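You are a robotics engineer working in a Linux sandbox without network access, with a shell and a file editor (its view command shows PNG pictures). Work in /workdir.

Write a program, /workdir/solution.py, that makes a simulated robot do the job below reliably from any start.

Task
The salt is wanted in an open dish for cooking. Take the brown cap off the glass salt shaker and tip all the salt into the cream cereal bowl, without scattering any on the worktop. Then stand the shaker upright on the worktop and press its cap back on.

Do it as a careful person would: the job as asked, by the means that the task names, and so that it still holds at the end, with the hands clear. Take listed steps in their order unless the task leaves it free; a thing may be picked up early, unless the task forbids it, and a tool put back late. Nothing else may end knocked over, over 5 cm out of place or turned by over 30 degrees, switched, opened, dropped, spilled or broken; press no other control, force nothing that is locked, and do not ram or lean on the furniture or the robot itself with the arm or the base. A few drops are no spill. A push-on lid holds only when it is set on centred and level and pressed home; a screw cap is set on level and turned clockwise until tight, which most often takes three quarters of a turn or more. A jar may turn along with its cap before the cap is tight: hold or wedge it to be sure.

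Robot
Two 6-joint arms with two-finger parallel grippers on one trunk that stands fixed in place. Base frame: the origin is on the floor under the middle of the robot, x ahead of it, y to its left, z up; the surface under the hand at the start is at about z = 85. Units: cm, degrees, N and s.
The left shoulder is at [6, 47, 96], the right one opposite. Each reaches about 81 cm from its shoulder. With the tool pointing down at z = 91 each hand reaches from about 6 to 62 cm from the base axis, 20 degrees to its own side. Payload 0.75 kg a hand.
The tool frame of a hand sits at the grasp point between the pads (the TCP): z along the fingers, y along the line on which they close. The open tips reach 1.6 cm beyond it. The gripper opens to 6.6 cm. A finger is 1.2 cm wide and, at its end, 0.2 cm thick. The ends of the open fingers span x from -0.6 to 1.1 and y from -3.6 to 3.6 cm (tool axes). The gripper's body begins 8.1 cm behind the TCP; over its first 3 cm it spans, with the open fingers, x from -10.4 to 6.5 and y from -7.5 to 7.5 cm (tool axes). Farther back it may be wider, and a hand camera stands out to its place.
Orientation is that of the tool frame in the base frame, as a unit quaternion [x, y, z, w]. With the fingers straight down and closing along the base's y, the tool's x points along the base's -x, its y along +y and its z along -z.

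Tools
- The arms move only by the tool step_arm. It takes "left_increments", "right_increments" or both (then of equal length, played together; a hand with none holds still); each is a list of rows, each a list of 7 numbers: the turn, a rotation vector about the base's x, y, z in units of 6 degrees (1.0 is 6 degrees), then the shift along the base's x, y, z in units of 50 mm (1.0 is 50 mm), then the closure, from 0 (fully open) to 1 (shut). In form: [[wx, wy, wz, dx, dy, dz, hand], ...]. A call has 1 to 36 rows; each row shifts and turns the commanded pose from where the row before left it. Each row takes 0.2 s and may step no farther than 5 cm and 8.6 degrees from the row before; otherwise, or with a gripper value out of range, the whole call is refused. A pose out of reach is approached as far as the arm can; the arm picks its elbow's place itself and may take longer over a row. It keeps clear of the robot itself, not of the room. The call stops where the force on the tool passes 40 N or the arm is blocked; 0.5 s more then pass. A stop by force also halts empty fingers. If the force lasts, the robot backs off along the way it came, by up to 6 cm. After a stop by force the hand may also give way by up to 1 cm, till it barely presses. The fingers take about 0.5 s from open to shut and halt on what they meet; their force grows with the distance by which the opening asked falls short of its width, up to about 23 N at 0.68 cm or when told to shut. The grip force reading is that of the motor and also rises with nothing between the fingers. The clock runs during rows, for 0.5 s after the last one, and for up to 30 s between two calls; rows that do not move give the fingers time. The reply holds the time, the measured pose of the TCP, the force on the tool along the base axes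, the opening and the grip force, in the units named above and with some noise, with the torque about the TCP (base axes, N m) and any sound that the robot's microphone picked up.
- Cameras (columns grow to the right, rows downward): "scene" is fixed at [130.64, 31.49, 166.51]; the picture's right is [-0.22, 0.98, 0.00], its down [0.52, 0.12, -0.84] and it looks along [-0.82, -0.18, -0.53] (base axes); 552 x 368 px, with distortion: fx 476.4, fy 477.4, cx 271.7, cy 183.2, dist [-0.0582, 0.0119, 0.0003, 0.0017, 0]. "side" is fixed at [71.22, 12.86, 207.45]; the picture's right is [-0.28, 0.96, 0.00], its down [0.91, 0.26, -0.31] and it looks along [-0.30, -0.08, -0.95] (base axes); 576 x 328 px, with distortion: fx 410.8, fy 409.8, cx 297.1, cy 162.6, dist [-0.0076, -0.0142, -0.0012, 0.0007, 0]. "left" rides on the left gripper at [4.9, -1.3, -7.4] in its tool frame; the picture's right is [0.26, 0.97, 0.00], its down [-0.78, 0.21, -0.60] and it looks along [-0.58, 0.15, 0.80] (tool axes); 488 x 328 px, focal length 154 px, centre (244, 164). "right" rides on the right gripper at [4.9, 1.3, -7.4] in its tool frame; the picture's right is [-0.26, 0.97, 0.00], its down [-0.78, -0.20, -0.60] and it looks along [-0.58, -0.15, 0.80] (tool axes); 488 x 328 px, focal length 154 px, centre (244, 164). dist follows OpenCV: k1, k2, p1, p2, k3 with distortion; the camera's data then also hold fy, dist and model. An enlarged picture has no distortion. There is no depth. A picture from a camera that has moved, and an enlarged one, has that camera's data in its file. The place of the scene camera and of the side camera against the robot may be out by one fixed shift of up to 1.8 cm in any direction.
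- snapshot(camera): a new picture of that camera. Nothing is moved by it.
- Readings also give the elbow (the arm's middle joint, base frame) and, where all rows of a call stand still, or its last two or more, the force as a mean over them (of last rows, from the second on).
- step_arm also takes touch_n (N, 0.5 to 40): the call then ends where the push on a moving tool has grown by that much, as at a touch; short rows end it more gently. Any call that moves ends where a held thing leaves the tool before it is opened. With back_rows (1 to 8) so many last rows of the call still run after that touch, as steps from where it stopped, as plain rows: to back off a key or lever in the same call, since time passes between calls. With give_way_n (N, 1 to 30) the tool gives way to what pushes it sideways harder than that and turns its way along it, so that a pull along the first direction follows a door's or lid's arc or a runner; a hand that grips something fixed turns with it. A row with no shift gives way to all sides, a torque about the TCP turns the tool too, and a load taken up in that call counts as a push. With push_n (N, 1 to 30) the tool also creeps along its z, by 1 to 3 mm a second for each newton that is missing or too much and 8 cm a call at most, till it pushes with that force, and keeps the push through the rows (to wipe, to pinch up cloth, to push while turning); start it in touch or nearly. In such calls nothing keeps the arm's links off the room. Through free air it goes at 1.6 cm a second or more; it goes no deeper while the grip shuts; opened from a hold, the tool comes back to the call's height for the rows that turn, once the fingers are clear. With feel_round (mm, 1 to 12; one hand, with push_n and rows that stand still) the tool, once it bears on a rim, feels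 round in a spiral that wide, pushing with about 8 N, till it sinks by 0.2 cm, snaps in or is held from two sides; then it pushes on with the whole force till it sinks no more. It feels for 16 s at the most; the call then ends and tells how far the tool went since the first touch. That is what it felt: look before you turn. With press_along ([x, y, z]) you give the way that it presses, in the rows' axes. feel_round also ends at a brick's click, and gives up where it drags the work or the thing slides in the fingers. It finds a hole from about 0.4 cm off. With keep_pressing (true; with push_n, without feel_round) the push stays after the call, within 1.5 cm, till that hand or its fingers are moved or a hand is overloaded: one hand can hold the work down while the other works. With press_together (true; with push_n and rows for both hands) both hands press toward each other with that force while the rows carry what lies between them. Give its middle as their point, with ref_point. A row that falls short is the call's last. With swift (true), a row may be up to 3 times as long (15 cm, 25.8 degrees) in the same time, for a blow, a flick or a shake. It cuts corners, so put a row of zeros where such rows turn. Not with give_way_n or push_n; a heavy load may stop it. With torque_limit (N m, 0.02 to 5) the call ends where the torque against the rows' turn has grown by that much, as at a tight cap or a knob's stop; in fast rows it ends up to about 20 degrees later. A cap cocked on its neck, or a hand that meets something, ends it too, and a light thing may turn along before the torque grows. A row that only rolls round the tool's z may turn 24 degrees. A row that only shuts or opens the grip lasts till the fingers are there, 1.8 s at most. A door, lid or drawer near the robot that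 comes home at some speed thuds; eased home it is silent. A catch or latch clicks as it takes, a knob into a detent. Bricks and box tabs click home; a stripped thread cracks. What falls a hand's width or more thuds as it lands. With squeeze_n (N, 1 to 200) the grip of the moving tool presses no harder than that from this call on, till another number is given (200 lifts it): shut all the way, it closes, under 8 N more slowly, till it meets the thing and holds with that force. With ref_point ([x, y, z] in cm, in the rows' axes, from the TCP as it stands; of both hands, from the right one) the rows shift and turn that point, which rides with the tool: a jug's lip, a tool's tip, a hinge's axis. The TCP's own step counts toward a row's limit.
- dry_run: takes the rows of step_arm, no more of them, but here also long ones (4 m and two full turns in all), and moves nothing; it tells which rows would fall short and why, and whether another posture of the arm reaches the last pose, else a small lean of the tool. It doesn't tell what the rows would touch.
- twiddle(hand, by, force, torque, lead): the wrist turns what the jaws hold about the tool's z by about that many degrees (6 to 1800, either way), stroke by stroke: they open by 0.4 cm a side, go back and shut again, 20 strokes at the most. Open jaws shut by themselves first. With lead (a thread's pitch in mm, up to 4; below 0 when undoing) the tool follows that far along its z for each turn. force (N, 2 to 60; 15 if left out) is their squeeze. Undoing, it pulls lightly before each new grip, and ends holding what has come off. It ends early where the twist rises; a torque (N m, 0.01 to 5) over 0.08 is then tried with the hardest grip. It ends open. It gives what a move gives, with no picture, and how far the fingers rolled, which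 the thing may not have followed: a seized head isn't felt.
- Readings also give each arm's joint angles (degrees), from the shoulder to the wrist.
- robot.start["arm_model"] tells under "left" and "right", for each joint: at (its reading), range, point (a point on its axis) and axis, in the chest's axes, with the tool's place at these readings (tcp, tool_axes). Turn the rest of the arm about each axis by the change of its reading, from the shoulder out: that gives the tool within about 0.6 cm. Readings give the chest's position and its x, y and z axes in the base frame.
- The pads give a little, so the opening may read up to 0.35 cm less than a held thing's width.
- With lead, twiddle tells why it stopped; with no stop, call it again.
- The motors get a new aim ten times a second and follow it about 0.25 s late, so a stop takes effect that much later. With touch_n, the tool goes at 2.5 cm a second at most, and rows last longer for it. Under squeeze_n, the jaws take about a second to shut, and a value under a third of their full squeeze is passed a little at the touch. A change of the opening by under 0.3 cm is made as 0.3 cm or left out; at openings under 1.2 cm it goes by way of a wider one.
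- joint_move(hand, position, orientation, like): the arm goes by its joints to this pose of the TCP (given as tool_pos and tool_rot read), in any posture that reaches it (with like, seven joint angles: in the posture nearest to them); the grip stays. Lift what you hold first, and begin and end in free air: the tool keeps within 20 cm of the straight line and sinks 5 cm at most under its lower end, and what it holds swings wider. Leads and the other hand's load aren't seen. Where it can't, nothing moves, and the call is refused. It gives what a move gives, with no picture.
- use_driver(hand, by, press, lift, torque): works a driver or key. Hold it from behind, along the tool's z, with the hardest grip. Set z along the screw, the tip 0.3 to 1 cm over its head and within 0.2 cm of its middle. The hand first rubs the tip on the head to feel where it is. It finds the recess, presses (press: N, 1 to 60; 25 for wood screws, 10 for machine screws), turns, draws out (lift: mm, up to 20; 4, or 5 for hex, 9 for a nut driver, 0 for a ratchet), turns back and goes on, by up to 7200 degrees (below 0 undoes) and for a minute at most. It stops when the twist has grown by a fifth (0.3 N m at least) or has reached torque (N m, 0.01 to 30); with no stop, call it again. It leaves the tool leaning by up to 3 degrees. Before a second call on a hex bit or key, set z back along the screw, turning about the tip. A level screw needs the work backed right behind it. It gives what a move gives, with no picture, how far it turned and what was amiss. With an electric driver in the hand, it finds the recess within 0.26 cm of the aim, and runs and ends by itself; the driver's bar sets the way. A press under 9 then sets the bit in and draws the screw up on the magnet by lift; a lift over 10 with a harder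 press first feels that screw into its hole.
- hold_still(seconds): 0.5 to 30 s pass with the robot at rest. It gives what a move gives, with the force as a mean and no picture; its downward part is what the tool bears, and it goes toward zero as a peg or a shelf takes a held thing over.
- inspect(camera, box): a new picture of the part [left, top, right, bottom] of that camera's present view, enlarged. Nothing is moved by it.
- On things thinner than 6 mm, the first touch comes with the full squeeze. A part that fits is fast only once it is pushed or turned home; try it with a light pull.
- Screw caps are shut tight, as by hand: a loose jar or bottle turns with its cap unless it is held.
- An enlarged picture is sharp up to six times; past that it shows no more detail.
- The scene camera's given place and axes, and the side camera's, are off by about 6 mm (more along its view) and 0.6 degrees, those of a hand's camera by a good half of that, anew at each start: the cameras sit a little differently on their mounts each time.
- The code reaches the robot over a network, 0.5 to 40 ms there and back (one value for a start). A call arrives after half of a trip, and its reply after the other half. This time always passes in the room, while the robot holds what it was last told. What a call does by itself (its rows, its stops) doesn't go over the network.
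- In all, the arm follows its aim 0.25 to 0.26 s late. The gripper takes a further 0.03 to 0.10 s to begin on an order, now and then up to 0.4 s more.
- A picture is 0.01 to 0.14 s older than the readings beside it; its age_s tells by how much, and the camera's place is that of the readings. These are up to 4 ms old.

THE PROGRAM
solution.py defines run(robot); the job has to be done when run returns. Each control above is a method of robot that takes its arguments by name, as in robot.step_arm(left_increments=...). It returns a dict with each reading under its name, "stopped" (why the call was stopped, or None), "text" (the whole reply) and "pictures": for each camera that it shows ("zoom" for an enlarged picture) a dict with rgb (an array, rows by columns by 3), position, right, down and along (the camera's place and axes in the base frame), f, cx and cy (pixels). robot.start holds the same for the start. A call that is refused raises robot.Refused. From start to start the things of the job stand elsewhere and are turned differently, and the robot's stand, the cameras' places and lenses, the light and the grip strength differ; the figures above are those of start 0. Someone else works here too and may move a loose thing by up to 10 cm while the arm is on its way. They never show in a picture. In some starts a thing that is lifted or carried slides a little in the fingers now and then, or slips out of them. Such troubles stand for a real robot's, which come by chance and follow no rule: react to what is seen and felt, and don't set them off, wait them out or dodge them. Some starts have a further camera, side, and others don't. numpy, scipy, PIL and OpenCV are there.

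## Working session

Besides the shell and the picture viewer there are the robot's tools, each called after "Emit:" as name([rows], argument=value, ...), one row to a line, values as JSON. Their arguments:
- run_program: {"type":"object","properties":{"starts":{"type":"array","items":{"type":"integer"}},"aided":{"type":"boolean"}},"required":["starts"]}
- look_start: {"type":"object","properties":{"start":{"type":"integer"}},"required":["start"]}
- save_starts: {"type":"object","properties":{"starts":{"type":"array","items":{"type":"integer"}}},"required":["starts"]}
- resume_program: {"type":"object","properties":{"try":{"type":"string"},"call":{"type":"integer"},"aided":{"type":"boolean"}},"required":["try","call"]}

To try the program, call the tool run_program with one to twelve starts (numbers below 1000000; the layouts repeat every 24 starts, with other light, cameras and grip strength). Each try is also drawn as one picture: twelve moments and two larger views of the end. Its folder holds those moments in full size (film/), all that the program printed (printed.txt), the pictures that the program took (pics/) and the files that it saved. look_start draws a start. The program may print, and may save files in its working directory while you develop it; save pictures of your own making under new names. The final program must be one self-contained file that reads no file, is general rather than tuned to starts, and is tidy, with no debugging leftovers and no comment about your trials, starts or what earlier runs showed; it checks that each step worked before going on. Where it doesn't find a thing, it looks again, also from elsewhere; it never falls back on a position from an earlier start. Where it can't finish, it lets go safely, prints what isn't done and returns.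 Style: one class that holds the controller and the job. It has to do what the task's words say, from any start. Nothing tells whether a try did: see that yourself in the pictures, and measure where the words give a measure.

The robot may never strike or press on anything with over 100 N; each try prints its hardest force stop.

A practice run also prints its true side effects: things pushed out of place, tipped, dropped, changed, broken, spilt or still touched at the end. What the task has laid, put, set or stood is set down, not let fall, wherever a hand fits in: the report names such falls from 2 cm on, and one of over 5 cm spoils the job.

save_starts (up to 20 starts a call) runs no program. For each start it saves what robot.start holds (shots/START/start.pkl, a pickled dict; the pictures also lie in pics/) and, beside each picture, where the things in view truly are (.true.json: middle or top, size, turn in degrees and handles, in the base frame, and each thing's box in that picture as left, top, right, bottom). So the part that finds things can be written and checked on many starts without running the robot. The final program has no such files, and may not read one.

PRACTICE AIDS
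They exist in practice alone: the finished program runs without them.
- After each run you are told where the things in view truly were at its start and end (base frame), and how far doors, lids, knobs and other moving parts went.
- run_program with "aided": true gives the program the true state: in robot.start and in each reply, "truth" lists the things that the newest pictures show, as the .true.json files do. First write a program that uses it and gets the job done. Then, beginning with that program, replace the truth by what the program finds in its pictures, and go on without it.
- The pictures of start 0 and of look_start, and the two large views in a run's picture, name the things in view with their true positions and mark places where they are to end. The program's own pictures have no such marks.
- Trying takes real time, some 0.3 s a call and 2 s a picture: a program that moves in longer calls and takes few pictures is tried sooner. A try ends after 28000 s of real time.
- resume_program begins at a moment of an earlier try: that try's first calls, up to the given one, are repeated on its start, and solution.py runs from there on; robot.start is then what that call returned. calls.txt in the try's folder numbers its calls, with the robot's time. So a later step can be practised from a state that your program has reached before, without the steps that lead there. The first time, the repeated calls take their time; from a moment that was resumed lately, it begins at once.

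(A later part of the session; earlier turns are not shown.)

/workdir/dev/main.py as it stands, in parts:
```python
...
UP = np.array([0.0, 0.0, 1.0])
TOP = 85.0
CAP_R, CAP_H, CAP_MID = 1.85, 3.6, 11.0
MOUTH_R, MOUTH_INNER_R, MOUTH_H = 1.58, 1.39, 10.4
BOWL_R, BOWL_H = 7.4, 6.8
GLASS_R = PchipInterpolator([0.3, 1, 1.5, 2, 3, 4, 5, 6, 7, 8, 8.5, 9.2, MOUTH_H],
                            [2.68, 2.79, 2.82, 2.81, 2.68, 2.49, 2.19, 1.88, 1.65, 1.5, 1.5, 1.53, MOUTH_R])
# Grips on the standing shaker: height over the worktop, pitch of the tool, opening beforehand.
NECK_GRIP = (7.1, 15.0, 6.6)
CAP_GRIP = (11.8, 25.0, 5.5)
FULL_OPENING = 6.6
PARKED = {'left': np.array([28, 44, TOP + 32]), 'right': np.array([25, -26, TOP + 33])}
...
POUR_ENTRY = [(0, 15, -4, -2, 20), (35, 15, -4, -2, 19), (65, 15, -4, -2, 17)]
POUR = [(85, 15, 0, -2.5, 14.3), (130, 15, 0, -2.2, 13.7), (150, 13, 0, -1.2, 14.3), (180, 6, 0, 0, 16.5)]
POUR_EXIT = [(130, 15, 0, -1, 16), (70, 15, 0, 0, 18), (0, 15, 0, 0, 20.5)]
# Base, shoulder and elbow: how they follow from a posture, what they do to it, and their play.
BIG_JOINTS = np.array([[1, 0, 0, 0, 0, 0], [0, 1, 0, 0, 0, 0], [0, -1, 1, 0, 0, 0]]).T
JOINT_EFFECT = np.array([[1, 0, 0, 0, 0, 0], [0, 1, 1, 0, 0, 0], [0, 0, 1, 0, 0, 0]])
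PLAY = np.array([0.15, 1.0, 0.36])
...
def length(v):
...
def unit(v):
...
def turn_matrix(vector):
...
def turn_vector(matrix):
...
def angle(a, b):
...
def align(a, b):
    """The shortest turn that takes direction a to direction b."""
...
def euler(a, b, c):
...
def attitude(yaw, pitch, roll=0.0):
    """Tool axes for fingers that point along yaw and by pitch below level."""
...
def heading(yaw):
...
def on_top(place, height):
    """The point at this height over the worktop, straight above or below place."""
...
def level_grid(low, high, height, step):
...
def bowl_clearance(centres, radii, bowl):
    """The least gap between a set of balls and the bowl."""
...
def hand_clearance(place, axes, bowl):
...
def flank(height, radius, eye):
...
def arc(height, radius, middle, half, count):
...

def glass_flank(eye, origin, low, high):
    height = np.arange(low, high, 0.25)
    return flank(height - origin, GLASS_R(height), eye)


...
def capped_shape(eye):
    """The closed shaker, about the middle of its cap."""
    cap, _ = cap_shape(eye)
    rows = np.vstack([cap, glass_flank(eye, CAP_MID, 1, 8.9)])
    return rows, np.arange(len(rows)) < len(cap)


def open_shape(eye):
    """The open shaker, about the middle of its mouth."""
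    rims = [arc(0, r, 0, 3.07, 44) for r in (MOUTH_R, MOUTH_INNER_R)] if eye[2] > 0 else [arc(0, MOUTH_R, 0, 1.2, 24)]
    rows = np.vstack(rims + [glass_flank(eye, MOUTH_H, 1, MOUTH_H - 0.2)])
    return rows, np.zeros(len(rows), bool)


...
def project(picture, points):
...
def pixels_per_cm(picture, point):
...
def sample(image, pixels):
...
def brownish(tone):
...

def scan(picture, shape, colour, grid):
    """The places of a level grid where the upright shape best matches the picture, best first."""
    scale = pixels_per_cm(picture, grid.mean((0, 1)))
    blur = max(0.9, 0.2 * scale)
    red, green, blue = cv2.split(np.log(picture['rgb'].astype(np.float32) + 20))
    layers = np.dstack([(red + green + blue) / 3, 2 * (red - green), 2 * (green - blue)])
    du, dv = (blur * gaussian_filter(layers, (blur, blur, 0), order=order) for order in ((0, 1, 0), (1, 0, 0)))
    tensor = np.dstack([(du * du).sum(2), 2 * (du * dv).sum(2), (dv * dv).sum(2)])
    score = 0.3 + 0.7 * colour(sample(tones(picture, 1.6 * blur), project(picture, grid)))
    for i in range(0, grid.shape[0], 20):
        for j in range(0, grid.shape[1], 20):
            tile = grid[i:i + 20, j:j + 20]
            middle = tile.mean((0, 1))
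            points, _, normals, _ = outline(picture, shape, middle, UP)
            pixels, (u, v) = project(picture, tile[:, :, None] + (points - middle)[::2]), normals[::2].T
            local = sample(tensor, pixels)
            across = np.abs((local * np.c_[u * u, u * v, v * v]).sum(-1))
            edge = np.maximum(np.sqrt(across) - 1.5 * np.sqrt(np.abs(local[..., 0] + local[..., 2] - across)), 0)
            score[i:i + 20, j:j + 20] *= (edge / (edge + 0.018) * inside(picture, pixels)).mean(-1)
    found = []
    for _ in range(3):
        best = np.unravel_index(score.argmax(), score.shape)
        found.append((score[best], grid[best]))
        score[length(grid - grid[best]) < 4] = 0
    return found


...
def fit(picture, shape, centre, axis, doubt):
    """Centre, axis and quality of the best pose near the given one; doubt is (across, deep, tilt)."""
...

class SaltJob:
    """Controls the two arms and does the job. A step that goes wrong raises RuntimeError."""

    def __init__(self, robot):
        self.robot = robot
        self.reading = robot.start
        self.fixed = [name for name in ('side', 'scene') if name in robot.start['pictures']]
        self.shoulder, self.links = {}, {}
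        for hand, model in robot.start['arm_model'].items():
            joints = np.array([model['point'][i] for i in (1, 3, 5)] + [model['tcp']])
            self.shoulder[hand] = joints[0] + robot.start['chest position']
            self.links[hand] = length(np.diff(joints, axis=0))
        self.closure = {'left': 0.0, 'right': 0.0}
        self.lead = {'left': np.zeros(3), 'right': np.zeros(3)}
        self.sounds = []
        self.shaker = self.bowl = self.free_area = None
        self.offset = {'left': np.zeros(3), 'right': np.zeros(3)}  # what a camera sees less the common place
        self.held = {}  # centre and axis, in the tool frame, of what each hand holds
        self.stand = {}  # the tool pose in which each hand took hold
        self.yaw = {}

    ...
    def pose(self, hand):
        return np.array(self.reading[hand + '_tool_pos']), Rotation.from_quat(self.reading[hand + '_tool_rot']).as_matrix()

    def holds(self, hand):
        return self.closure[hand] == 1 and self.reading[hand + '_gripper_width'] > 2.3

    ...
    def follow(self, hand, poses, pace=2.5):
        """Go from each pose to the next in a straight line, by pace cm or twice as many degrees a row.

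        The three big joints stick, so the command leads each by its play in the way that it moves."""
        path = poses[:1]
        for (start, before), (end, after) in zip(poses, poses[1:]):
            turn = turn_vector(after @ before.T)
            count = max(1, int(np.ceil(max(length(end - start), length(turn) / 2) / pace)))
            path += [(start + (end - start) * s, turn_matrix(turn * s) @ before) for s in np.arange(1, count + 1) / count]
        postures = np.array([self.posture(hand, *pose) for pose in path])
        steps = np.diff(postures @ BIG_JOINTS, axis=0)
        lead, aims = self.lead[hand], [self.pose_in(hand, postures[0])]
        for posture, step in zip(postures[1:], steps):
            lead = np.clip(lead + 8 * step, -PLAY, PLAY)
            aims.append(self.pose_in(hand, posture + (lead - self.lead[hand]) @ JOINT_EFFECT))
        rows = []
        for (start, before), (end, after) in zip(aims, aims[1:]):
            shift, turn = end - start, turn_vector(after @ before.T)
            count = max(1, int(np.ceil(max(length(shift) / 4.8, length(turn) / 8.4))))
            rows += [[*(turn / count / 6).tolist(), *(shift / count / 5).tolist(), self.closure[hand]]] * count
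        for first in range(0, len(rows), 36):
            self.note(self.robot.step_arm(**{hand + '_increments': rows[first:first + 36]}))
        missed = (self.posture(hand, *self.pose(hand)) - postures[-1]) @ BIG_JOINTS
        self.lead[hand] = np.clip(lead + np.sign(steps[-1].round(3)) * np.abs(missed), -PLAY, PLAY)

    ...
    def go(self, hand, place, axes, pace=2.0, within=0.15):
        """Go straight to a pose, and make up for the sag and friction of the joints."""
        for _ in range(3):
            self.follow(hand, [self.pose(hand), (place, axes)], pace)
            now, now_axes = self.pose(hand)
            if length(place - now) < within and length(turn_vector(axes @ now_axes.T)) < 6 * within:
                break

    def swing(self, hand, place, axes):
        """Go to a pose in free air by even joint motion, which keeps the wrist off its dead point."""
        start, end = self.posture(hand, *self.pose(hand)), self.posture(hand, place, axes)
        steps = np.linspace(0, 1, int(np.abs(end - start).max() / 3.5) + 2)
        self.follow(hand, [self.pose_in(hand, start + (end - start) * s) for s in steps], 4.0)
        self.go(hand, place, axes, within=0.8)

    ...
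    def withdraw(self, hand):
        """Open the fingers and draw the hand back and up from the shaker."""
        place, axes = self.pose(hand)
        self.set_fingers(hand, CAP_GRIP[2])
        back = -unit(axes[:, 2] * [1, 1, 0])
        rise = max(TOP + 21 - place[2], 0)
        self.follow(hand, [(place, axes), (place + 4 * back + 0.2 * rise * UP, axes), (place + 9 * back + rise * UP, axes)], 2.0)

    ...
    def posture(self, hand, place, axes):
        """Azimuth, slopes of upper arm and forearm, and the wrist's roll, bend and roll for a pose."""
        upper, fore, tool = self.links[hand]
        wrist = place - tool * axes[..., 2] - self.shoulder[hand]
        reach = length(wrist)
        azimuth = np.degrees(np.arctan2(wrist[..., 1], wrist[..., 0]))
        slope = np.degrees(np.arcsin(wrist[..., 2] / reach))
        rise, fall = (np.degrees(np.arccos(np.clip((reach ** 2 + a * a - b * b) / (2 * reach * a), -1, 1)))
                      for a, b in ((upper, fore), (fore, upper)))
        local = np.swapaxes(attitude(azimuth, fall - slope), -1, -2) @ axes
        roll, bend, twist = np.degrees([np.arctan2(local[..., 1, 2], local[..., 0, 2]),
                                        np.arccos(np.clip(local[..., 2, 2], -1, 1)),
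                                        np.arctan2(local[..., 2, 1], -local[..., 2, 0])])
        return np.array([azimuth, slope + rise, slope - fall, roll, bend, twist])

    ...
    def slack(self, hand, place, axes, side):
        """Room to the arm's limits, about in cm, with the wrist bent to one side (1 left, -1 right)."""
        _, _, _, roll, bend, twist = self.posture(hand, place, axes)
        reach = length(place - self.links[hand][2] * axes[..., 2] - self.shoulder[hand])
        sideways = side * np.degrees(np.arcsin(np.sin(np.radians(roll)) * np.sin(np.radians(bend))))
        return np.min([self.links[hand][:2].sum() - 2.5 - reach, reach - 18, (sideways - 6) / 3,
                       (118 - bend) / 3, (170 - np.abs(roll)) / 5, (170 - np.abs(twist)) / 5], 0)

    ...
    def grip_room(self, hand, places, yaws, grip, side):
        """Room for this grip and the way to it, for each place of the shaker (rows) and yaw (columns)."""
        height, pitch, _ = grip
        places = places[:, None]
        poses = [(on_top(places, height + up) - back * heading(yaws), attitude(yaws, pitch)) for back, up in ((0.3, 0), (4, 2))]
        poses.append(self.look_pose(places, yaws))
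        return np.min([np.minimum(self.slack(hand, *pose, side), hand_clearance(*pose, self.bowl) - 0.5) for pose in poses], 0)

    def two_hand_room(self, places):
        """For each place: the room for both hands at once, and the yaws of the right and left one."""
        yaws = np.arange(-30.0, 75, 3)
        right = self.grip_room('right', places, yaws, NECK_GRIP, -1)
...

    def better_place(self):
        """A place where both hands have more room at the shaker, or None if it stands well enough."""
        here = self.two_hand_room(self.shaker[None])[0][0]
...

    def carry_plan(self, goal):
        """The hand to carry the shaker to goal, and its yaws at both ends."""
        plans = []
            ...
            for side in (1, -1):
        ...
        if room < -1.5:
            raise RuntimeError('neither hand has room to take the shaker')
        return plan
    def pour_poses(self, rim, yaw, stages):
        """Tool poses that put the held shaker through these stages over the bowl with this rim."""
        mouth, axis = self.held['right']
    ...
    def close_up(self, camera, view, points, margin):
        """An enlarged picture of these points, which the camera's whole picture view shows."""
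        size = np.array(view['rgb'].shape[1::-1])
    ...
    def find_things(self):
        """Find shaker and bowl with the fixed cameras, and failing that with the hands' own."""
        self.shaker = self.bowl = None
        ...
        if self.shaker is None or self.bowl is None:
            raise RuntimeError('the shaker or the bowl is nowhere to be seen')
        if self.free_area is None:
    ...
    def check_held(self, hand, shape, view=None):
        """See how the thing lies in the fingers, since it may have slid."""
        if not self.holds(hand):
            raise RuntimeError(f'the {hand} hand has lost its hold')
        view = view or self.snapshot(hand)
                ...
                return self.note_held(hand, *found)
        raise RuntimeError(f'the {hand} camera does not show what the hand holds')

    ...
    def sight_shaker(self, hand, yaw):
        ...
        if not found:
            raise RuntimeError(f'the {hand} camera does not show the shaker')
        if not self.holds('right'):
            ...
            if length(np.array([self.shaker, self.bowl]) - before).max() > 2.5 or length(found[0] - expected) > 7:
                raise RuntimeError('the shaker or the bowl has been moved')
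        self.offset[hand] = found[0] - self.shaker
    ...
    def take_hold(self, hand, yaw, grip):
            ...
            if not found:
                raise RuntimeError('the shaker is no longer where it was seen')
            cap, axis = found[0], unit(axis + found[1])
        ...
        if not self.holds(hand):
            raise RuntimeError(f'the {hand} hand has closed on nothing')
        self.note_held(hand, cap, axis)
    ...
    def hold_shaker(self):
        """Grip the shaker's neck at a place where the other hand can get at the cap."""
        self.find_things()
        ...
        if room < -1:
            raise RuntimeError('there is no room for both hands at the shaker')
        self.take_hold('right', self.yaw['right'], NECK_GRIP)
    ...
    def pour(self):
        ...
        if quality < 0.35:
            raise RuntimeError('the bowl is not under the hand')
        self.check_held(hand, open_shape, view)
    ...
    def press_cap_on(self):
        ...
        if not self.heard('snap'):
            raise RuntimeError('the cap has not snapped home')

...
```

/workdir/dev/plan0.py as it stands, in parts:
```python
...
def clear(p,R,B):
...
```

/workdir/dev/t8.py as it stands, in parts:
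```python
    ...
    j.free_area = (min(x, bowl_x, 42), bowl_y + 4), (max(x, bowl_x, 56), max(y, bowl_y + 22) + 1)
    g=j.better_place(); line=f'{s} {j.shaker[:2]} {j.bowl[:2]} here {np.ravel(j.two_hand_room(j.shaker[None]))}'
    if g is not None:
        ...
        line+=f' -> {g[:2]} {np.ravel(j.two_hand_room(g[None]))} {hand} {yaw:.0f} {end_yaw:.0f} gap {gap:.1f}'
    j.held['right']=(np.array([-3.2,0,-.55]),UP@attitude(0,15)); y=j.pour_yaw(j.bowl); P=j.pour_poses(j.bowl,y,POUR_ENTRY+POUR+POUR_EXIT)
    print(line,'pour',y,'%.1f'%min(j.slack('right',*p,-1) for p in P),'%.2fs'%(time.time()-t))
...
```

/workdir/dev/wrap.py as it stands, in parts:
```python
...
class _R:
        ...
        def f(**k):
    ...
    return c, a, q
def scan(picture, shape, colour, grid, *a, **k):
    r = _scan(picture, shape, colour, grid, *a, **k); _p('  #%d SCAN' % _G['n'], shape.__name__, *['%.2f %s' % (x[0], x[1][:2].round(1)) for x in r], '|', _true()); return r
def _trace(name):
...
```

```bash
cd /workdir/dev && cp main.py main_v1.py && python3 - <<'EOF'
s = open('main.py').read()
head = s[:s.index('class SaltJob:')]
head = head.replace('''NECK_GRIP = (7.1, 15.0, 6.6)
CAP_GRIP = (11.8, 25.0, 5.5)
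''', '''NECK_GRIP = (7.0, 12.0, 6.6)
CAP_GRIP = (12.2, 25.0, 5.1)
''')
head = head.replace('''# Base, shoulder and elbow''', '''# Hooking the cap over the mouth: its tilt, and its opening's place beside and above the mouth.
HOOK = [(24, 0.6, 0.35), (24, 0.6, 0.35), (24, -0.4, 0.25), (12, -0.55, -0.25), (2, -0.6, -0.8)]
# Base, shoulder and elbow''')
head = head.replace('''    """The open shaker, about the middle of its mouth."""
    rims = [arc(0, r, 0, 3.07, 44) for r in (MOUTH_R, MOUTH_INNER_R)] if eye[2] > 0 else [arc(0, MOUTH_R, 0, 1.2, 24)]
    rows = np.vstack(rims + [glass_flank(eye, MOUTH_H, 1, MOUTH_H - 0.2)])
''', '''    """The open shaker, about the place for the middle of its cap."""
    rims = ([arc(MOUTH_Z, r, 0, 3.07, 44) for r in (MOUTH_R, MOUTH_INNER_R)] if eye[2] > MOUTH_Z
            else [arc(MOUTH_Z, MOUTH_R, 0, 1.2, 24)])
    rows = np.vstack(rims + [glass_flank(eye, MOUTH_H - 0.2)])
''')
head = head.replace('''def glass_flank(eye, origin, low, high):
    height = np.arange(low, high, 0.25)
    return flank(height - origin, GLASS_R(height), eye)''', '''def glass_flank(eye, up_to):
    height = np.arange(1, up_to, 0.25)
    return flank(height - CAP_MID, GLASS_R(height), eye)''')
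head = head.replace('glass_flank(eye, CAP_MID, 1, 8.9)', 'glass_flank(eye, 8.9)')
head = head.replace('''BOWL_R, BOWL_H''', '''MOUTH_Z = MOUTH_H - CAP_MID
BOWL_R, BOWL_H''', 1)
head = head.replace('''def scan(picture, shape, colour, grid):''', '''def scan(picture, shape, grid):''')
head = head.replace('''    score = 0.3 + 0.7 * colour(sample(''', '''    colour = {capped_shape: brownish, rim_shape: creamy}.get(shape, lambda tone: 1 - brownish(tone))
    score = 0.3 + 0.7 * colour(sample(''')
open('head.py', 'w').write(head)
EOF
cat > body.py <<'EOF'
class SaltJob:
    """Controls the two arms and does the job. A step that goes wrong raises RuntimeError."""

    def __init__(self, robot):
        self.robot = robot
        self.reading = robot.start
        self.fixed = [name for name in ('side', 'scene') if name in robot.start['pictures']]
        self.shoulder, self.links = {}, {}
        for hand, model in robot.start['arm_model'].items():
            joints = np.array([model['point'][i] for i in (1, 3, 5)] + [model['tcp']])
            self.shoulder[hand] = joints[0] + robot.start['chest position']
            self.links[hand] = length(np.diff(joints, axis=0))
        self.closure = {'left': 0.0, 'right': 0.0}
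        self.lead = {'left': np.zeros(3), 'right': np.zeros(3)}
        self.sounds = []
        self.shaker = self.bowl = self.free_area = None
        self.offset = {'left': np.zeros(3), 'right': np.zeros(3)}  # what a camera sees less the common place
        self.plumb = {'left': UP, 'right': UP}  # the standing shaker's axis, as each hand sees it
        self.held = {}  # centre and axis, in the tool frame, of what each hand holds
        self.yaw = {}
        self.cap = 'on'  # then 'off', 'loose' on the neck, and 'home'
        self.emptied = False
        self.setbacks = 0

    # Readings and motion

    def pose(self, hand):
        return np.array(self.reading[hand + '_tool_pos']), Rotation.from_quat(self.reading[hand + '_tool_rot']).as_matrix()

    def holds(self, hand):
        return self.closure[hand] == 1 and self.reading[hand + '_gripper_width'] > 2.3

    def note(self, reply):
        self.reading = reply
        self.sounds += [line for line in reply['text'].splitlines() if line.startswith('heard')]
        if reply['stopped']:
            raise RuntimeError(reply['stopped'])

    def heard(self, word):
        return any(word in sound for sound in self.sounds)

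    def follow(self, hand, poses, pace=2.5):
        """Go from each pose to the next in a straight line, by pace cm or twice as many degrees a row.

        The three big joints stick, so the command leads each by its play in the way that it moves."""
        path = poses[:1]
        for (start, before), (end, after) in zip(poses, poses[1:]):
            turn = turn_vector(after @ before.T)
            count = max(1, int(np.ceil(max(length(end - start), length(turn) / 2) / pace)))
            path += [(start + (end - start) * s, turn_matrix(turn * s) @ before) for s in np.arange(1, count + 1) / count]
        postures = np.array([self.posture(hand, *pose) for pose in path])
        steps = np.diff(postures @ BIG_JOINTS, axis=0)
        lead, aims = self.lead[hand], [self.pose_in(hand, postures[0])]
        for posture, step in zip(postures[1:], steps):
            lead = np.clip(lead + 8 * step, -PLAY, PLAY)
            aims.append(self.pose_in(hand, posture + (lead - self.lead[hand]) @ JOINT_EFFECT))
        rows = []
        for (start, before), (end, after) in zip(aims, aims[1:]):
            shift, turn = end - start, turn_vector(after @ before.T)
            count = max(1, int(np.ceil(max(length(shift) / 4.8, length(turn) / 8.4))))
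            rows += [[*(turn / count / 6).tolist(), *(shift / count / 5).tolist(), self.closure[hand]]] * count
        for first in range(0, len(rows), 36):
            self.note(self.robot.step_arm(**{hand + '_increments': rows[first:first + 36]}))
        missed = (self.posture(hand, *self.pose(hand)) - postures[-1]) @ BIG_JOINTS
        self.lead[hand] = np.clip(lead + np.sign(steps[-1].round(3)) * np.abs(missed), -PLAY, PLAY)

    def shift(self, hand, by, pace=2.0):
        place, axes = self.pose(hand)
        self.follow(hand, [(place, axes), (place + by, axes)], pace)

    def go(self, hand, place, axes, pace=2.0, within=0.15):
        """Go straight to a pose, and make up for the sag and friction of the joints."""
        misses = []
        for _ in range(3):
            self.follow(hand, [self.pose(hand), (place, axes)], pace)
            now, now_axes = self.pose(hand)
            misses.append(place - now)
            if length(misses[-1]) < within and length(turn_vector(axes @ now_axes.T)) < 6 * within:
                break
            if len(misses) > 1 and length(misses[-1]) > 1.2 and length(misses[-1] - misses[-2]) < 0.4:
                self.shift(hand, -np.sum(misses, 0))
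                raise RuntimeError(f'the {hand} hand is held up')

    def swing(self, hand, place, axes):
        """Go to a pose in free air by even joint motion, which keeps the wrist off its dead point."""
        start, end = self.posture(hand, *self.pose(hand)), self.posture(hand, place, axes)
        steps = np.linspace(0, 1, int(np.abs(end - start).max() / 3.5) + 2)
        self.follow(hand, [self.pose_in(hand, start + (end - start) * s) for s in steps], 4.0)
        self.go(hand, place, axes, within=0.8)

    def wrist_move(self, hand, point, own_axis, goal, axis, pace):
        """Bring a point of the tool frame to goal, and an axis of it as near as may be to axis.

        Only the wrist and the base joint move, since they follow far more finely than the rest."""
        place, axes = self.pose(hand)
        tool = self.links[hand][2]
        wrist, lever = place - tool * axes[:, 2], point + tool * UP
        way = unit(np.cross(UP, wrist - self.shoulder[hand]))
        for _ in range(3):
            line = unit(goal - wrist)
            wrist = wrist + way * (length(goal - wrist) - length(lever)) * (way @ line) / max((way @ line) ** 2, 0.1)
        line = unit(goal - wrist)
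        after = align(axes @ lever, line) @ axes
        after = align(np.cross(line, after @ own_axis), np.cross(line, axis)) @ after
        self.follow(hand, [(place, axes), (wrist + tool * after[:, 2], after)], pace)

    def set_fingers(self, hand, opening):
        self.closure[hand] = 1 - opening / FULL_OPENING
        self.follow(hand, [self.pose(hand)] * 6)

    def park(self, hand):
        if length(self.pose(hand)[0] - PARKED[hand]) > 6:
            self.swing(hand, PARKED[hand], attitude(0, 90))

    def withdraw(self, hand):
        """Open the fingers and draw the hand back and up from the shaker."""
        self.set_fingers(hand, 6.0)
        place, axes = self.pose(hand)
        back = -unit(axes[:, 2] * [1, 1, 0])
        rise = max(TOP + 21 - place[2], 0)
        self.follow(hand, [(place, axes), (place + 4 * back + 0.2 * rise * UP, axes), (place + 9 * back + rise * UP, axes)], 2.0)

    # Arm geometry

    def posture(self, hand, place, axes):
        """Azimuth, slopes of upper arm and forearm, and the wrist's roll, bend and roll for a pose."""
        upper, fore, tool = self.links[hand]
        wrist = place - tool * axes[..., 2] - self.shoulder[hand]
        reach = length(wrist)
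        azimuth = np.degrees(np.arctan2(wrist[..., 1], wrist[..., 0]))
        slope = np.degrees(np.arcsin(wrist[..., 2] / reach))
        rise, fall = (np.degrees(np.arccos(np.clip((reach ** 2 + a * a - b * b) / (2 * reach * a), -1, 1)))
                      for a, b in ((upper, fore), (fore, upper)))
        local = np.swapaxes(attitude(azimuth, fall - slope), -1, -2) @ axes
        roll, bend, twist = np.degrees([np.arctan2(local[..., 1, 2], local[..., 0, 2]),
                                        np.arccos(np.clip(local[..., 2, 2], -1, 1)),
                                        np.arctan2(local[..., 2, 1], -local[..., 2, 0])])
        return np.array([azimuth, slope + rise, slope - fall, roll, bend, twist])

    def pose_in(self, hand, posture):
        upper, fore = attitude(posture[0], -posture[1:3])
        axes = fore @ euler(*posture[3:])
        return self.shoulder[hand] + self.links[hand] @ [upper[:, 2], fore[:, 2], axes[:, 2]], axes

    def slack(self, hand, place, axes, side):
        """Room to the arm's limits, about in cm, with the wrist bent to one side (1 left, -1 right)."""
        _, _, _, roll, bend, twist = self.posture(hand, place, axes)
        reach = length(place - self.links[hand][2] * axes[..., 2] - self.shoulder[hand])
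        sideways = side * np.degrees(np.arcsin(np.sin(np.radians(roll)) * np.sin(np.radians(bend))))
        return np.min([self.links[hand][:2].sum() - 2.5 - reach, reach - 18, (sideways - 6) / 3,
                       (118 - bend) / 3, (170 - np.abs(roll)) / 5, (170 - np.abs(twist)) / 5], 0)

    # Planning

    @staticmethod
    def look_pose(place, yaw):
        return on_top(place, 19) - 8 * heading(yaw), attitude(yaw, 40)

    def grip_room(self, hand, places, yaws, grip, side):
        """Room for this grip and the way to it, for each place of the shaker (rows) and yaw (columns)."""
        height, pitch, _ = grip
        places = places[:, None]
        poses = [(on_top(places, height + up) - back * heading(yaws), attitude(yaws, pitch)) for back, up in ((0.3, 0), (4, 2))]
        poses.append(self.look_pose(places, yaws))
        return np.min([np.minimum(self.slack(hand, *pose, side), hand_clearance(*pose, self.bowl) - 0.5) for pose in poses], 0)

    def two_hand_room(self, places):
        """For each place: the room for both hands at once, and the yaws of the right and left one."""
        yaws = np.arange(-30.0, 75, 3)
        right = self.grip_room('right', places, yaws, NECK_GRIP, -1)
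        left = self.grip_room('left', places, yaws - 110, CAP_GRIP, -1)
        apart = (yaws[:, None] - (yaws - 110) - 118) / 4
        room = np.minimum(np.minimum(right[:, :, None], left[:, None]), apart).reshape(len(places), -1)
        i, j = np.divmod(room.argmax(1), len(yaws))
        return room.max(1), yaws[i], yaws[j] - 110

    def better_place(self, enough):
        """A place where both hands have more room at the shaker, or None if it stands well enough."""
        here = self.two_hand_room(self.shaker[None])[0][0]
        places = level_grid(*self.free_area, CAP_MID, 2.0).reshape(-1, 3)
        places = places[length((places - self.bowl)[:, :2]) > BOWL_R + 7]
        room = self.two_hand_room(places)[0]
        best = np.argmax(np.minimum(room, 4) - 0.03 * length(places - self.shaker))
        return places[best] if here < min(enough, room[best] - 1) else None

    def choose_yaws(self):
        room, self.yaw['right'], self.yaw['left'] = (column[0] for column in self.two_hand_room(self.shaker[None]))
        if room < -1:
            raise RuntimeError('there is no room for both hands at the shaker')

    def carry_plan(self, goal):
        """The hand to carry the shaker to goal, and its yaws at both ends."""
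        plans = []
        for hand in self.shoulder:
            toward = self.shaker - self.shoulder[hand]
            yaws = np.degrees(np.arctan2(toward[1], toward[0])) + np.arange(-54.0, 55, 3)
            for side in (1, -1):
                room = np.minimum(self.grip_room(hand, np.array([self.shaker, goal]), yaws, NECK_GRIP, side), 6)
                room = np.minimum(room[0][:, None], room[1]) - 0.01 * np.abs(yaws[:, None] - yaws)
                i, j = np.unravel_index(room.argmax(), room.shape)
                plans.append((room[i, j], hand, yaws[i], yaws[j]))
        room, *plan = max(plans)
        if room < -1.5:
            raise RuntimeError('neither hand has room to take the shaker')
        return plan

    def pour_poses(self, rim, yaw, stages):
        """Tool poses that put the held shaker through these stages over the bowl with this rim."""
        centre, axis = self.held['right']
        level = align(axis, UP @ attitude(0, NECK_GRIP[1]))
        poses = []
        for roll, pitch, ahead, left, height in stages:
            axes = attitude(yaw, pitch, -roll) @ level
            aim = rim + ahead * heading(yaw) + left * heading(yaw + 90) + (height - BOWL_H) * UP
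            poses.append((aim - axes @ (centre + MOUTH_Z * axis), axes))
        return poses

    def pour_yaw(self, rim):
        def merit(yaw):
            room = min(self.slack('right', *pose, -1) for pose in self.pour_poses(rim, yaw, POUR_ENTRY + POUR))
            return min(room, 4) - abs(yaw) / 25
        return max(np.arange(-45.0, 46, 5), key=merit)

    # Seeing

    def shaker_shape(self):
        return open_shape if self.cap == 'off' else capped_shape

    def snapshot(self, camera):
        return self.robot.snapshot(camera=camera)['pictures'][camera]

    def close_up(self, camera, view, points, margin):
        """An enlarged picture of these points, which the camera's whole picture view shows."""
        size = np.array(view['rgb'].shape[1::-1])
        pixels = project(view, np.array(points))
        extent = np.ptp(pixels, axis=0) + 2 * margin * pixels_per_cm(view, np.mean(points, 0))
        box = size * np.clip((extent / size).max(), 1 / 6, 1)
        corner = np.clip((pixels.min(0) + pixels.max(0) - box) / 2, 0, size - box)
        box = [int(round(edge)) for edge in (*corner, *(corner + box))]
        return self.robot.inspect(camera=camera, box=box)['pictures']['zoom']

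    def measure(self, camera, view, shape, centre, axis, doubt, span=(2, -7)):
        """Centre, axis and quality of a shape that is about here, from a close-up of that span of it."""
        picture = self.close_up(camera, view, [centre + s * axis for s in span], 1.8 + doubt[0])
        return fit(picture, shape, centre, axis, doubt)

    def sightings(self, camera, view, low, high):
        """Merit, centre and axis of what may be the standing shaker in this area."""
        doubt = (0.3, 0.3, 1.5) if camera in self.fixed else (0.4, 1.5, 4)
        shape, found = self.shaker_shape(), []
        places = scan(view, shape, level_grid(low, high, CAP_MID, 0.3))
        for score, place in places:
            if score > max(0.2, 0.65 * places[0][0]):
                centre, axis, quality = self.measure(camera, view, shape, place, UP, doubt, (2, -10))
                found.append((score * quality * np.clip(quality / 0.5, 0, 1), centre, axis))
        return found

    def survey(self, cameras, with_shaker=True):
        """Look for the bowl and the shaker, note their places, and tell whether they were seen."""
        low, high = (24, -48), (80, 38)
        rims, votes = [], []
        for camera in cameras:
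            view = self.snapshot(camera)
            score, rim = scan(view, rim_shape, level_grid(low, high, BOWL_H, 0.35))[0]
            if score > 0.5:
                if camera not in self.offset and not (rims and length(rim - rims[0]) > 6):
                    self.offset[camera] = rim - rims[0] if rims else np.zeros(3)
                rims.append(on_top(rim - self.offset.get(camera, 0), BOWL_H))
            if with_shaker:
                votes += [(merit, on_top(centre - self.offset.get(camera, 0), CAP_MID))
                          for merit, centre, _ in self.sightings(camera, view, low, high)]
        if rims:
            self.bowl = rims[0]
        support = [sum(merit for merit, other in votes if length(other - place) < 4) for _, place in votes]
        seen = max(support, default=0) > 0.14
        if seen:
            self.shaker = votes[np.argmax(support)][1]
        return bool(rims) and (seen or not with_shaker)

    def find_things(self):
        """Find shaker and bowl with the fixed cameras, and failing that with the hands' own."""
        for hand in self.shoulder:
            self.park(hand)
        self.shaker = self.bowl = None
        self.survey(self.fixed)
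        for hand, y in (('left', 12), ('right', -18), ('left', 0), ('right', 0)):
            if self.shaker is None or self.bowl is None:
                self.swing(hand, np.array([32.0, y, TOP + 30]), attitude(-np.sign(self.shoulder[hand][1]) * 20, 80))
                self.survey([hand])
                self.park(hand)
        if self.shaker is None or self.bowl is None:
            raise RuntimeError('the shaker or the bowl is nowhere to be seen')
        if self.free_area is None:
            (x, y, _), (bowl_x, bowl_y, _) = self.shaker, self.bowl
            self.free_area = (min(x, bowl_x, 42), bowl_y + 4), (max(x, bowl_x, 56), max(y, bowl_y + 22) + 1)

    def held_pose(self, hand):
        place, axes = self.pose(hand)
        centre, axis = self.held[hand]
        return place + axes @ centre, axes @ axis

    def note_held(self, hand, centre, axis):
        place, axes = self.pose(hand)
        self.held[hand] = (centre - place) @ axes, axis @ axes

    def check_held(self, hand, view=None):
        """See how the thing lies in the fingers, since it may have slid."""
        if not self.holds(hand):
            raise RuntimeError(f'the {hand} hand has lost its hold')
        view = view or self.snapshot(hand)
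        shape, span = (cap_shape, (2, -2)) if (hand, self.cap) == ('left', 'off') else (self.shaker_shape(), (1, -8.5))
        best = (None, None, 0.0)
        for doubt in ((0.3, 0.3, 4), (0.9, 0.7, 12)):
            best = max(best, self.measure(hand, view, shape, *self.held_pose(hand), doubt, span), key=lambda f: f[2])
            if best[2] > 0.55:
                break
        if best[2] < 0.42:
            raise RuntimeError(f'the {hand} camera does not show what the hand holds')
        self.note_held(hand, *best[:2])

    # Taking and setting down

    def sight_shaker(self, hand, yaw):
        """Bring the hand up to the standing shaker; its centre and axis as this hand sees them."""
        expected = self.shaker + self.offset[hand]
        self.swing(hand, *self.look_pose(expected, yaw))
        found = self.sightings(hand, self.snapshot(hand), expected - 13, expected + 13)
        merit, centre, axis = max(found, key=lambda f: f[0], default=(0, None, None))
        if merit < 0.1:
            raise RuntimeError(f'the {hand} camera does not show the shaker')
        if self.cap == 'on' and not self.holds('right'):
            before = np.array([self.shaker, self.bowl])
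            self.survey(self.fixed)
            if length(np.array([self.shaker, self.bowl]) - before).max() > 3 or length(centre - expected) > 7:
                raise RuntimeError('the shaker or the bowl has been moved')
        return centre, axis

    def track(self, hand, centre, axis, doubt, view=None, span=(2, -7)):
        """The standing shaker's centre and axis as this hand sees them now."""
        centre, seen_axis, quality = self.measure(hand, view or self.snapshot(hand), self.shaker_shape(), centre, axis, doubt, span)
        if quality < 0.45:
            raise RuntimeError('the shaker is no longer where it was seen')
        return centre, unit(axis + seen_axis)

    def close_in(self, hand, yaw, grip, centre, axis, stations=((5.5, 3), (3, 0.5))):
        """Bring the fingers round the shaker under the hand camera's guidance, and grip it."""
        height, pitch, opening = grip
        self.set_fingers(hand, opening)
        for back, up in stations + ((0.4, 0),) * 3:
            lean = align(UP, axis)
            place = centre + (height + up - CAP_MID) * axis - back * lean @ heading(yaw)
            if length(place - self.pose(hand)[0]) < 0.22:
                break
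            self.go(hand, place, lean @ attitude(yaw, pitch), 1.5, 0.18 + 0.1 * up)
            centre, axis = self.track(hand, centre, axis, (0.6, 0.7, 3) if back > 5 else (0.35, 0.4, 2))
        self.set_fingers(hand, 0)
        if not self.holds(hand):
            raise RuntimeError(f'the {hand} hand has closed on nothing')
        self.note_held(hand, centre, axis)
        self.offset[hand], self.plumb[hand] = centre - self.shaker, axis

    def take_hold(self, hand, yaw, grip):
        self.close_in(hand, yaw, grip, *self.sight_shaker(hand, yaw))

    def lower(self, hand, way, limit):
        """Go on along way in short steps till the hand is held up, and ease off."""
        gone = [self.pose(hand)[0] @ way]
        while len(gone) < 4 or gone[-1] - gone[-3] > 0.3:
            if gone[-1] - gone[0] > limit:
                raise RuntimeError('what the hand holds has not met the worktop')
            self.shift(hand, 0.6 * way, 0.3)
            gone.append(self.pose(hand)[0] @ way)
        self.shift(hand, -0.8 * way)

    def set_down(self, hand, centre, axis, yaw):
        """Stand the held shaker up with this centre and axis, and take the hand away."""
        for over in (max(self.held_pose(hand)[0][2] - centre[2], 3), 3, 1.2):
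            point, own_axis = self.held[hand]
            axes = align(attitude(yaw, NECK_GRIP[1]) @ own_axis, axis) @ attitude(yaw, NECK_GRIP[1])
            self.go(hand, centre + over * axis - axes @ point, axes, 2.0, 0.3 * min(over, 3))
            self.check_held(hand)
        self.lower(hand, -axis, 4)
        self.withdraw(hand)

    # The steps of the job

    def move_shaker(self, goal):
        hand, yaw, end_yaw = self.carry_plan(goal)
        self.take_hold(hand, yaw, NECK_GRIP)
        along = np.linspace(0, 1, 12)
        path, yaws = self.shaker + np.outer(along, goal - self.shaker), yaw + along * (end_yaw - yaw)
        gap = min(hand_clearance(on_top(path, NECK_GRIP[0] + 2), attitude(yaws, NECK_GRIP[1]), self.bowl).min(),
                  bowl_clearance(on_top(path, 3), 2.8, self.bowl))
        place, axes = self.pose(hand)
        self.go(hand, place + (3.5 if gap > 1 else 10) * UP, axes, 1.5, 0.6)
        self.check_held(hand)
        self.set_down(hand, goal + self.offset[hand], turn_matrix((end_yaw - yaw) * UP) @ self.plumb[hand], end_yaw)

    def hold_shaker(self):
        """Grip the shaker's neck at a place where the other hand can get at the cap."""
        self.find_things()
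        goal = self.better_place(1.8)
        if goal is not None:
            self.move_shaker(goal)
            self.find_things()
        self.choose_yaws()
        self.take_hold('right', self.yaw['right'], NECK_GRIP)

    def take_cap_off(self):
        hand = 'left'
        self.take_hold(hand, self.yaw[hand], CAP_GRIP)
        start, axes = self.pose(hand)
        self.go(hand, start + 5.5 * self.plumb[hand], axes, 0.5, 0.8)
        self.cap = 'off'
        self.check_held(hand)
        self.check_held('right')
        self.go(hand, self.pose(hand)[0] - max(10, self.bowl[1] + 30 - start[1]) * heading(self.yaw[hand]), axes, within=0.8)

    def aim_at_bowl(self, rim, yaw, stage):
        """Hold the shaker as this stage of the pour has it; the bowl's rim as the hand sees it there."""
        for _ in range(3):
            self.go(hand := 'right', *self.pour_poses(rim, yaw, [stage])[0], within=0.5)
            view = self.snapshot(hand)
            self.check_held(hand, view)
            seen, _, quality = fit(view, rim_shape, rim, UP, (1.5, 1.2, 3))
            if quality < 0.4:
                raise RuntimeError('the bowl is not under the hand')
            if length(seen - rim) < 2.5:
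                return seen
            rim = seen
        raise RuntimeError('the bowl does not stay in one place')

    def pour(self):
        hand = 'right'
        place, axes = self.pose(hand)
        self.go(hand, place + (self.shaker + self.offset[hand] + 9.5 * UP - self.held_pose(hand)[0]) * UP, axes, 1.5, 0.8)
        self.check_held(hand)
        if not self.survey(self.fixed, with_shaker=False):
            raise RuntimeError('the bowl is nowhere to be seen')
        rim = self.bowl + self.offset[hand]
        yaw = self.pour_yaw(rim)
        self.follow(hand, [self.pose(hand)] + self.pour_poses(rim, yaw, POUR_ENTRY), 2.5)
        for stage in (POUR_ENTRY[-1], POUR[0]):
            rim = self.aim_at_bowl(rim, yaw, stage)
        self.follow(hand, [self.pose(hand)] + self.pour_poses(rim, yaw, POUR), 1.7)
        self.note(self.robot.hold_still(seconds=2.5))
        self.check_held(hand)
        self.emptied = angle(self.held_pose(hand)[1], UP) > 150
        self.follow(hand, [self.pose(hand)] + self.pour_poses(rim, yaw, POUR_EXIT), 3.5)
        if not self.emptied:
            raise RuntimeError('the shaker was not tipped far enough to empty it')

    def stand_shaker(self):
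        hand = 'right'
        self.check_held(hand)
        self.survey(self.fixed, with_shaker=False)
        goal = self.better_place(0)
        if goal is not None:
            self.shaker = goal
            self.choose_yaws()
        self.set_down(hand, self.shaker + self.offset[hand], self.plumb[hand], self.yaw[hand])
        self.park(hand)

    def set_cap_on(self):
        """Hook the tilted cap over the mouth and right it, which centres cap and shaker on each other."""
        hand = 'left'
        centre, axis = self.shaker + self.offset[hand], self.plumb[hand]
        side = unit(np.cross(axis, heading(self.yaw[hand]))) * (-1) ** self.setbacks
        self.check_held(hand)

        def aim(tilt, beside, above):
            cap, own_axis = self.held[hand]
            return (cap - CAP_H / 2 * own_axis, own_axis, centre + (MOUTH_Z + above) * axis + beside * side,
                    turn_matrix(tilt * np.cross(axis, side)) @ axis)

        def hover(tilt, above):
            point, own_axis, goal, cap_axis = aim(tilt, 0.3, above)
            usual = align(UP, axis) @ attitude(self.yaw[hand], CAP_GRIP[1])
            axes = align(axis, cap_axis) @ align(usual @ own_axis, axis) @ usual
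            self.go(hand, goal - axes @ point, axes, within=0.3)

        for tilt, above, doubt in ((0, 3.5, (0.9, 0.9, 2)), (HOOK[0][0], 1.7, (0.5, 0.5, 1.5))):
            hover(tilt, above)
            view = self.snapshot(hand)
            self.check_held(hand, view)
            centre, axis = self.track(hand, centre, axis, doubt, view, (0, -3))
        hover(HOOK[0][0], 0.8)
        for stage in HOOK:
            self.wrist_move(hand, *aim(*stage), 0.7)
        cap, own_axis = self.held_pose(hand)
        if (cap - CAP_H / 2 * own_axis - centre) @ axis - MOUTH_Z > -0.5:
            raise RuntimeError('the cap has caught on the rim')
        self.set_fingers(hand, CAP_GRIP[2])
        self.cap = 'loose'
        self.offset[hand], self.plumb[hand] = centre + HOOK[-1][1] * side - self.shaker, axis

    def press_cap_home(self):
        hand = 'left'
        centre, axis = self.track(hand, self.shaker + self.offset[hand], self.plumb[hand], (0.5, 0.5, 2))
        self.close_in(hand, self.yaw[hand], CAP_GRIP, centre, axis, ())
        start, axes = self.pose(hand)
        self.sounds.clear()
        pushed = sunk = 0.0
        while not self.heard('snap') and sunk < 0.9 and pushed - sunk < 5.5:
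            self.follow(hand, [self.pose(hand), (start - (sunk + 0.5) * axis, axes)], 0.3)
            pushed, sunk = pushed + 0.5, (start - self.pose(hand)[0]) @ axis
        self.shift(hand, 0.7 * (pushed - sunk) * axis, 0.6)
        if not self.heard('snap'):
            raise RuntimeError('the cap has not snapped home')
        self.set_fingers(hand, 6.0)
        self.track(hand, centre, axis, (0.4, 0.4, 2))
        self.cap = 'home'
        self.withdraw(hand)
        self.park(hand)

    def next_step(self):
        if self.cap == 'on':
            self.hold_shaker()
            self.take_cap_off()
        elif not self.emptied:
            self.pour()
        elif self.holds('right'):
            self.stand_shaker()
        elif self.cap == 'off':
            self.set_cap_on()
        else:
            self.press_cap_home()

    def run(self):
        while self.cap != 'home':
            self.next_step()


def run(robot):
    SaltJob(robot).run()
EOF
cat > mkd.sh <<'EOF'
#!/bin/bash
cd /workdir; cat dev/head.py dev/body.py > dev/main.py
(cat dev/main.py; echo "TRACED='park withdraw better_place carry_plan pour_yaw find_things sight_shaker close_in lower set_down move_shaker hold_shaker take_cap_off pour aim_at_bowl stand_shaker set_cap_on press_cap_home recover'.split()"; [ -n "$1" ] && cat dev/$1.py; cat dev/wrap.py) > solution.py
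EOF
sed -i 's/def scan(picture, shape, colour, grid, \*a, \*\*k):/def scan(picture, shape, grid, *a, **k):/; s/r = _scan(picture, shape, colour, grid, \*a/r = _scan(picture, shape, grid, *a/' wrap.py
./mkd.sh; sed -i 's/j.better_place()/j.better_place(1.8)/; s/attitude(0,15))/attitude(0,12))/; s/\[-3.2,0,-.55\]/[-3.9,0,-.4]/' t8.py; cd ..; python3 dev/t8.py
```

```text
0 [50.5 -4.8] [ 42.5 -18.7] here [ -1.4  15.  -98. ] -> [42.   3.3] [   4.1   27.  -110. ] left -76 -79 gap 5.4 pour 0.0 8.6 0.06s
1 [52.  10.7] [47.5 -2.1] here [  -1.8   18.  -110. ] -> [42.  13.9] [   2.2   30.  -125. ] left -92 -92 gap 3.4 pour 0.0 6.8 0.07s
2 [46.  15.9] [ 40.7 -16.2] here [   2.   45. -116.] pour 0.0 8.8 0.08s
3 [46.9 12.8] [39.  -9.1] here [   1.7   30.  -113. ] -> [39.  12.9] [   3.4   30.  -128. ] left -1 5 gap 7.4 pour 0.0 9.6 0.07s
4 [57.2 10. ] [ 39.9 -13.9] here [  0.5  39.  -89. ] -> [43.9 10.1] [   4.3   27.  -113. ] left -3 -3 gap 9.6 pour 0.0 9.0 0.08s
5 [33.1 10.2] [48.9  0.8] here [   6.6   27.  -131. ] pour 5.0 5.1 0.06s
6 [43.8 -2.7] [ 34.5 -16.3] here [  -1.2    0.  -113. ] -> [38.5  5.7] [   4.1   15.  -122. ] left -95 -95 gap 6.3 pour 0.0 8.5 0.08s
7 [52.  -6.1] [ 37.9 -10. ] here [ -3.1  12.  -95. ] -> [37.9 12. ] [   3.9   27.  -128. ] left -79 -79 gap 2.4 pour 0.0 9.4 0.07s
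8 [59.1 -1.6] [ 42.5 -10.3] here [ -3.1  21.  -86. ] -> [42.  11.7] [   3.6   30.  -119. ] left -60 -75 gap 5.7 pour 0.0 9.7 0.07s
9 [53.2 -6.1] [ 43.5 -23.4] here [ -1.  36. -86.] -> [42.  -1.4] [   3.9   30.  -104. ] left -30 -30 gap 7.2 pour 0.0 7.3 0.06s
10 [37.3 18.8] [ 43.4 -11.1] here [   3.   48. -134.] pour 0.0 9.6 0.08s
11 [47.  -3.9] [ 42.1 -27.2] here [  2.1  33.  -95. ] pour 0.0 3.8 0.05s
12 [46.8 14.6] [42.2 -6.1] here [   0.7   33.  -119. ] -> [42.  15.9] [   2.2   39.  -125. ] left -92 -92 gap 11.0 pour 0.0 10.3 0.06s
13 [54.1  4.1] [ 45.5 -12.5] here [ -1.1  18.  -98. ] -> [44.   9.5] [   4.6   27.  -110. ] left -78 -87 gap 8.1 pour 0.0 9.5 0.05s
14 [36.1 20.5] [48.  -5.8] here [   2.4   54.  -137. ] pour 0.0 9.8 0.07s
15 [44.  -1.3] [ 64.1 -26.4] here [   3.3   30.  -104. ] pour 0.0 4.7 0.09s
16 [49.3 10.8] [ 56.2 -13.5] here [   3.5   36.  -101. ] pour 0.0 10.3 0.08s
17 [47.  10.3] [ 51.1 -15.8] here [   4.8   36.  -104. ] pour 0.0 9.3 0.08s
18 [66.3  9.9] [43.7 -9.6] here [ -5.1  42.  -83. ] -> [42.  12.4] [   3.7   33.  -119. ] left -14 -8 gap 7.8 pour 0.0 9.8 0.10s
19 [48.2 -2. ] [ 60.9 -16.9] here [  2.5  33.  -95. ] pour 0.0 8.9 0.06s
20 [45.3 -2.2] [ 41.2 -30.9] here [   2.9   30.  -101. ] pour -15.0 4.9 0.07s
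21 [33.6 12.3] [ 59.3 -13.9] here [   7.2   36.  -128. ] pour 0.0 9.4 0.09s
22 [64.6  9.1] [54.3 -6.3] here [ -3.4  45.  -83. ] -> [46.   9.7] [   4.2   30.  -107. ] left -54 -75 gap 5.5 pour 0.0 6.9 0.06s
23 [60.2  9.9] [42.7 -2.3] here [ -1.8  45.  -89. ] -> [42.  19.7] [   1.   51. -131.] left -67 -88 gap 8.2 pour 0.0 8.9 0.07s
[7.8 6.2 4.4 2.1 3.7 2.8 2.5 5.8 4.9 6.3] [array([ 73.3,  54. , -27.5, -83.7,  68.5, 114.1]), array([ 72.4,  56.5, -30.1, -85.2,  67.5,  81.8]), array([ 71.5,  57.3, -32.2, -86.6,  66.6,  54.1]), array([ 65.7,  54.3, -33.9, -90.5,  61.7,  35.8]), array([ 65.5,  54.1, -29.9, -88.4,  61.6, -13.8]), array([ 66.6,  51.9, -26.9, -88.4,  63.4, -36.2]), array([ 68.7,  48. , -23.3, -92.9,  68.1, -67.2]), array([ 66.1,  54.3, -25. , -85.5,  62.4, -19.3]), array([ 67.3,  53.2, -26.8, -85.9,  63.3,  42.8]), array([ 69.4,  48.8, -22.8, -83.3,  65.6, 108.6])]
[-59.6  64.2  25.6  -0.1 116.1 -59.6] [59.6, 14.7, 0.0, 49.7, 0.1, 116.2, 59.6] (array([ 26.3,  12.3, 116.5]), array([[-1.,  0., -0.],
       [-0.,  1.,  0.],
       [ 0.,  0., -1.]])) (array([ 26.3,  12.3, 116.5]), array([[-1.,  0., -0.],
       [-0.,  1.,  0.],
       [ 0.,  0., -1.]])) <class 'numpy.ndarray'>
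```

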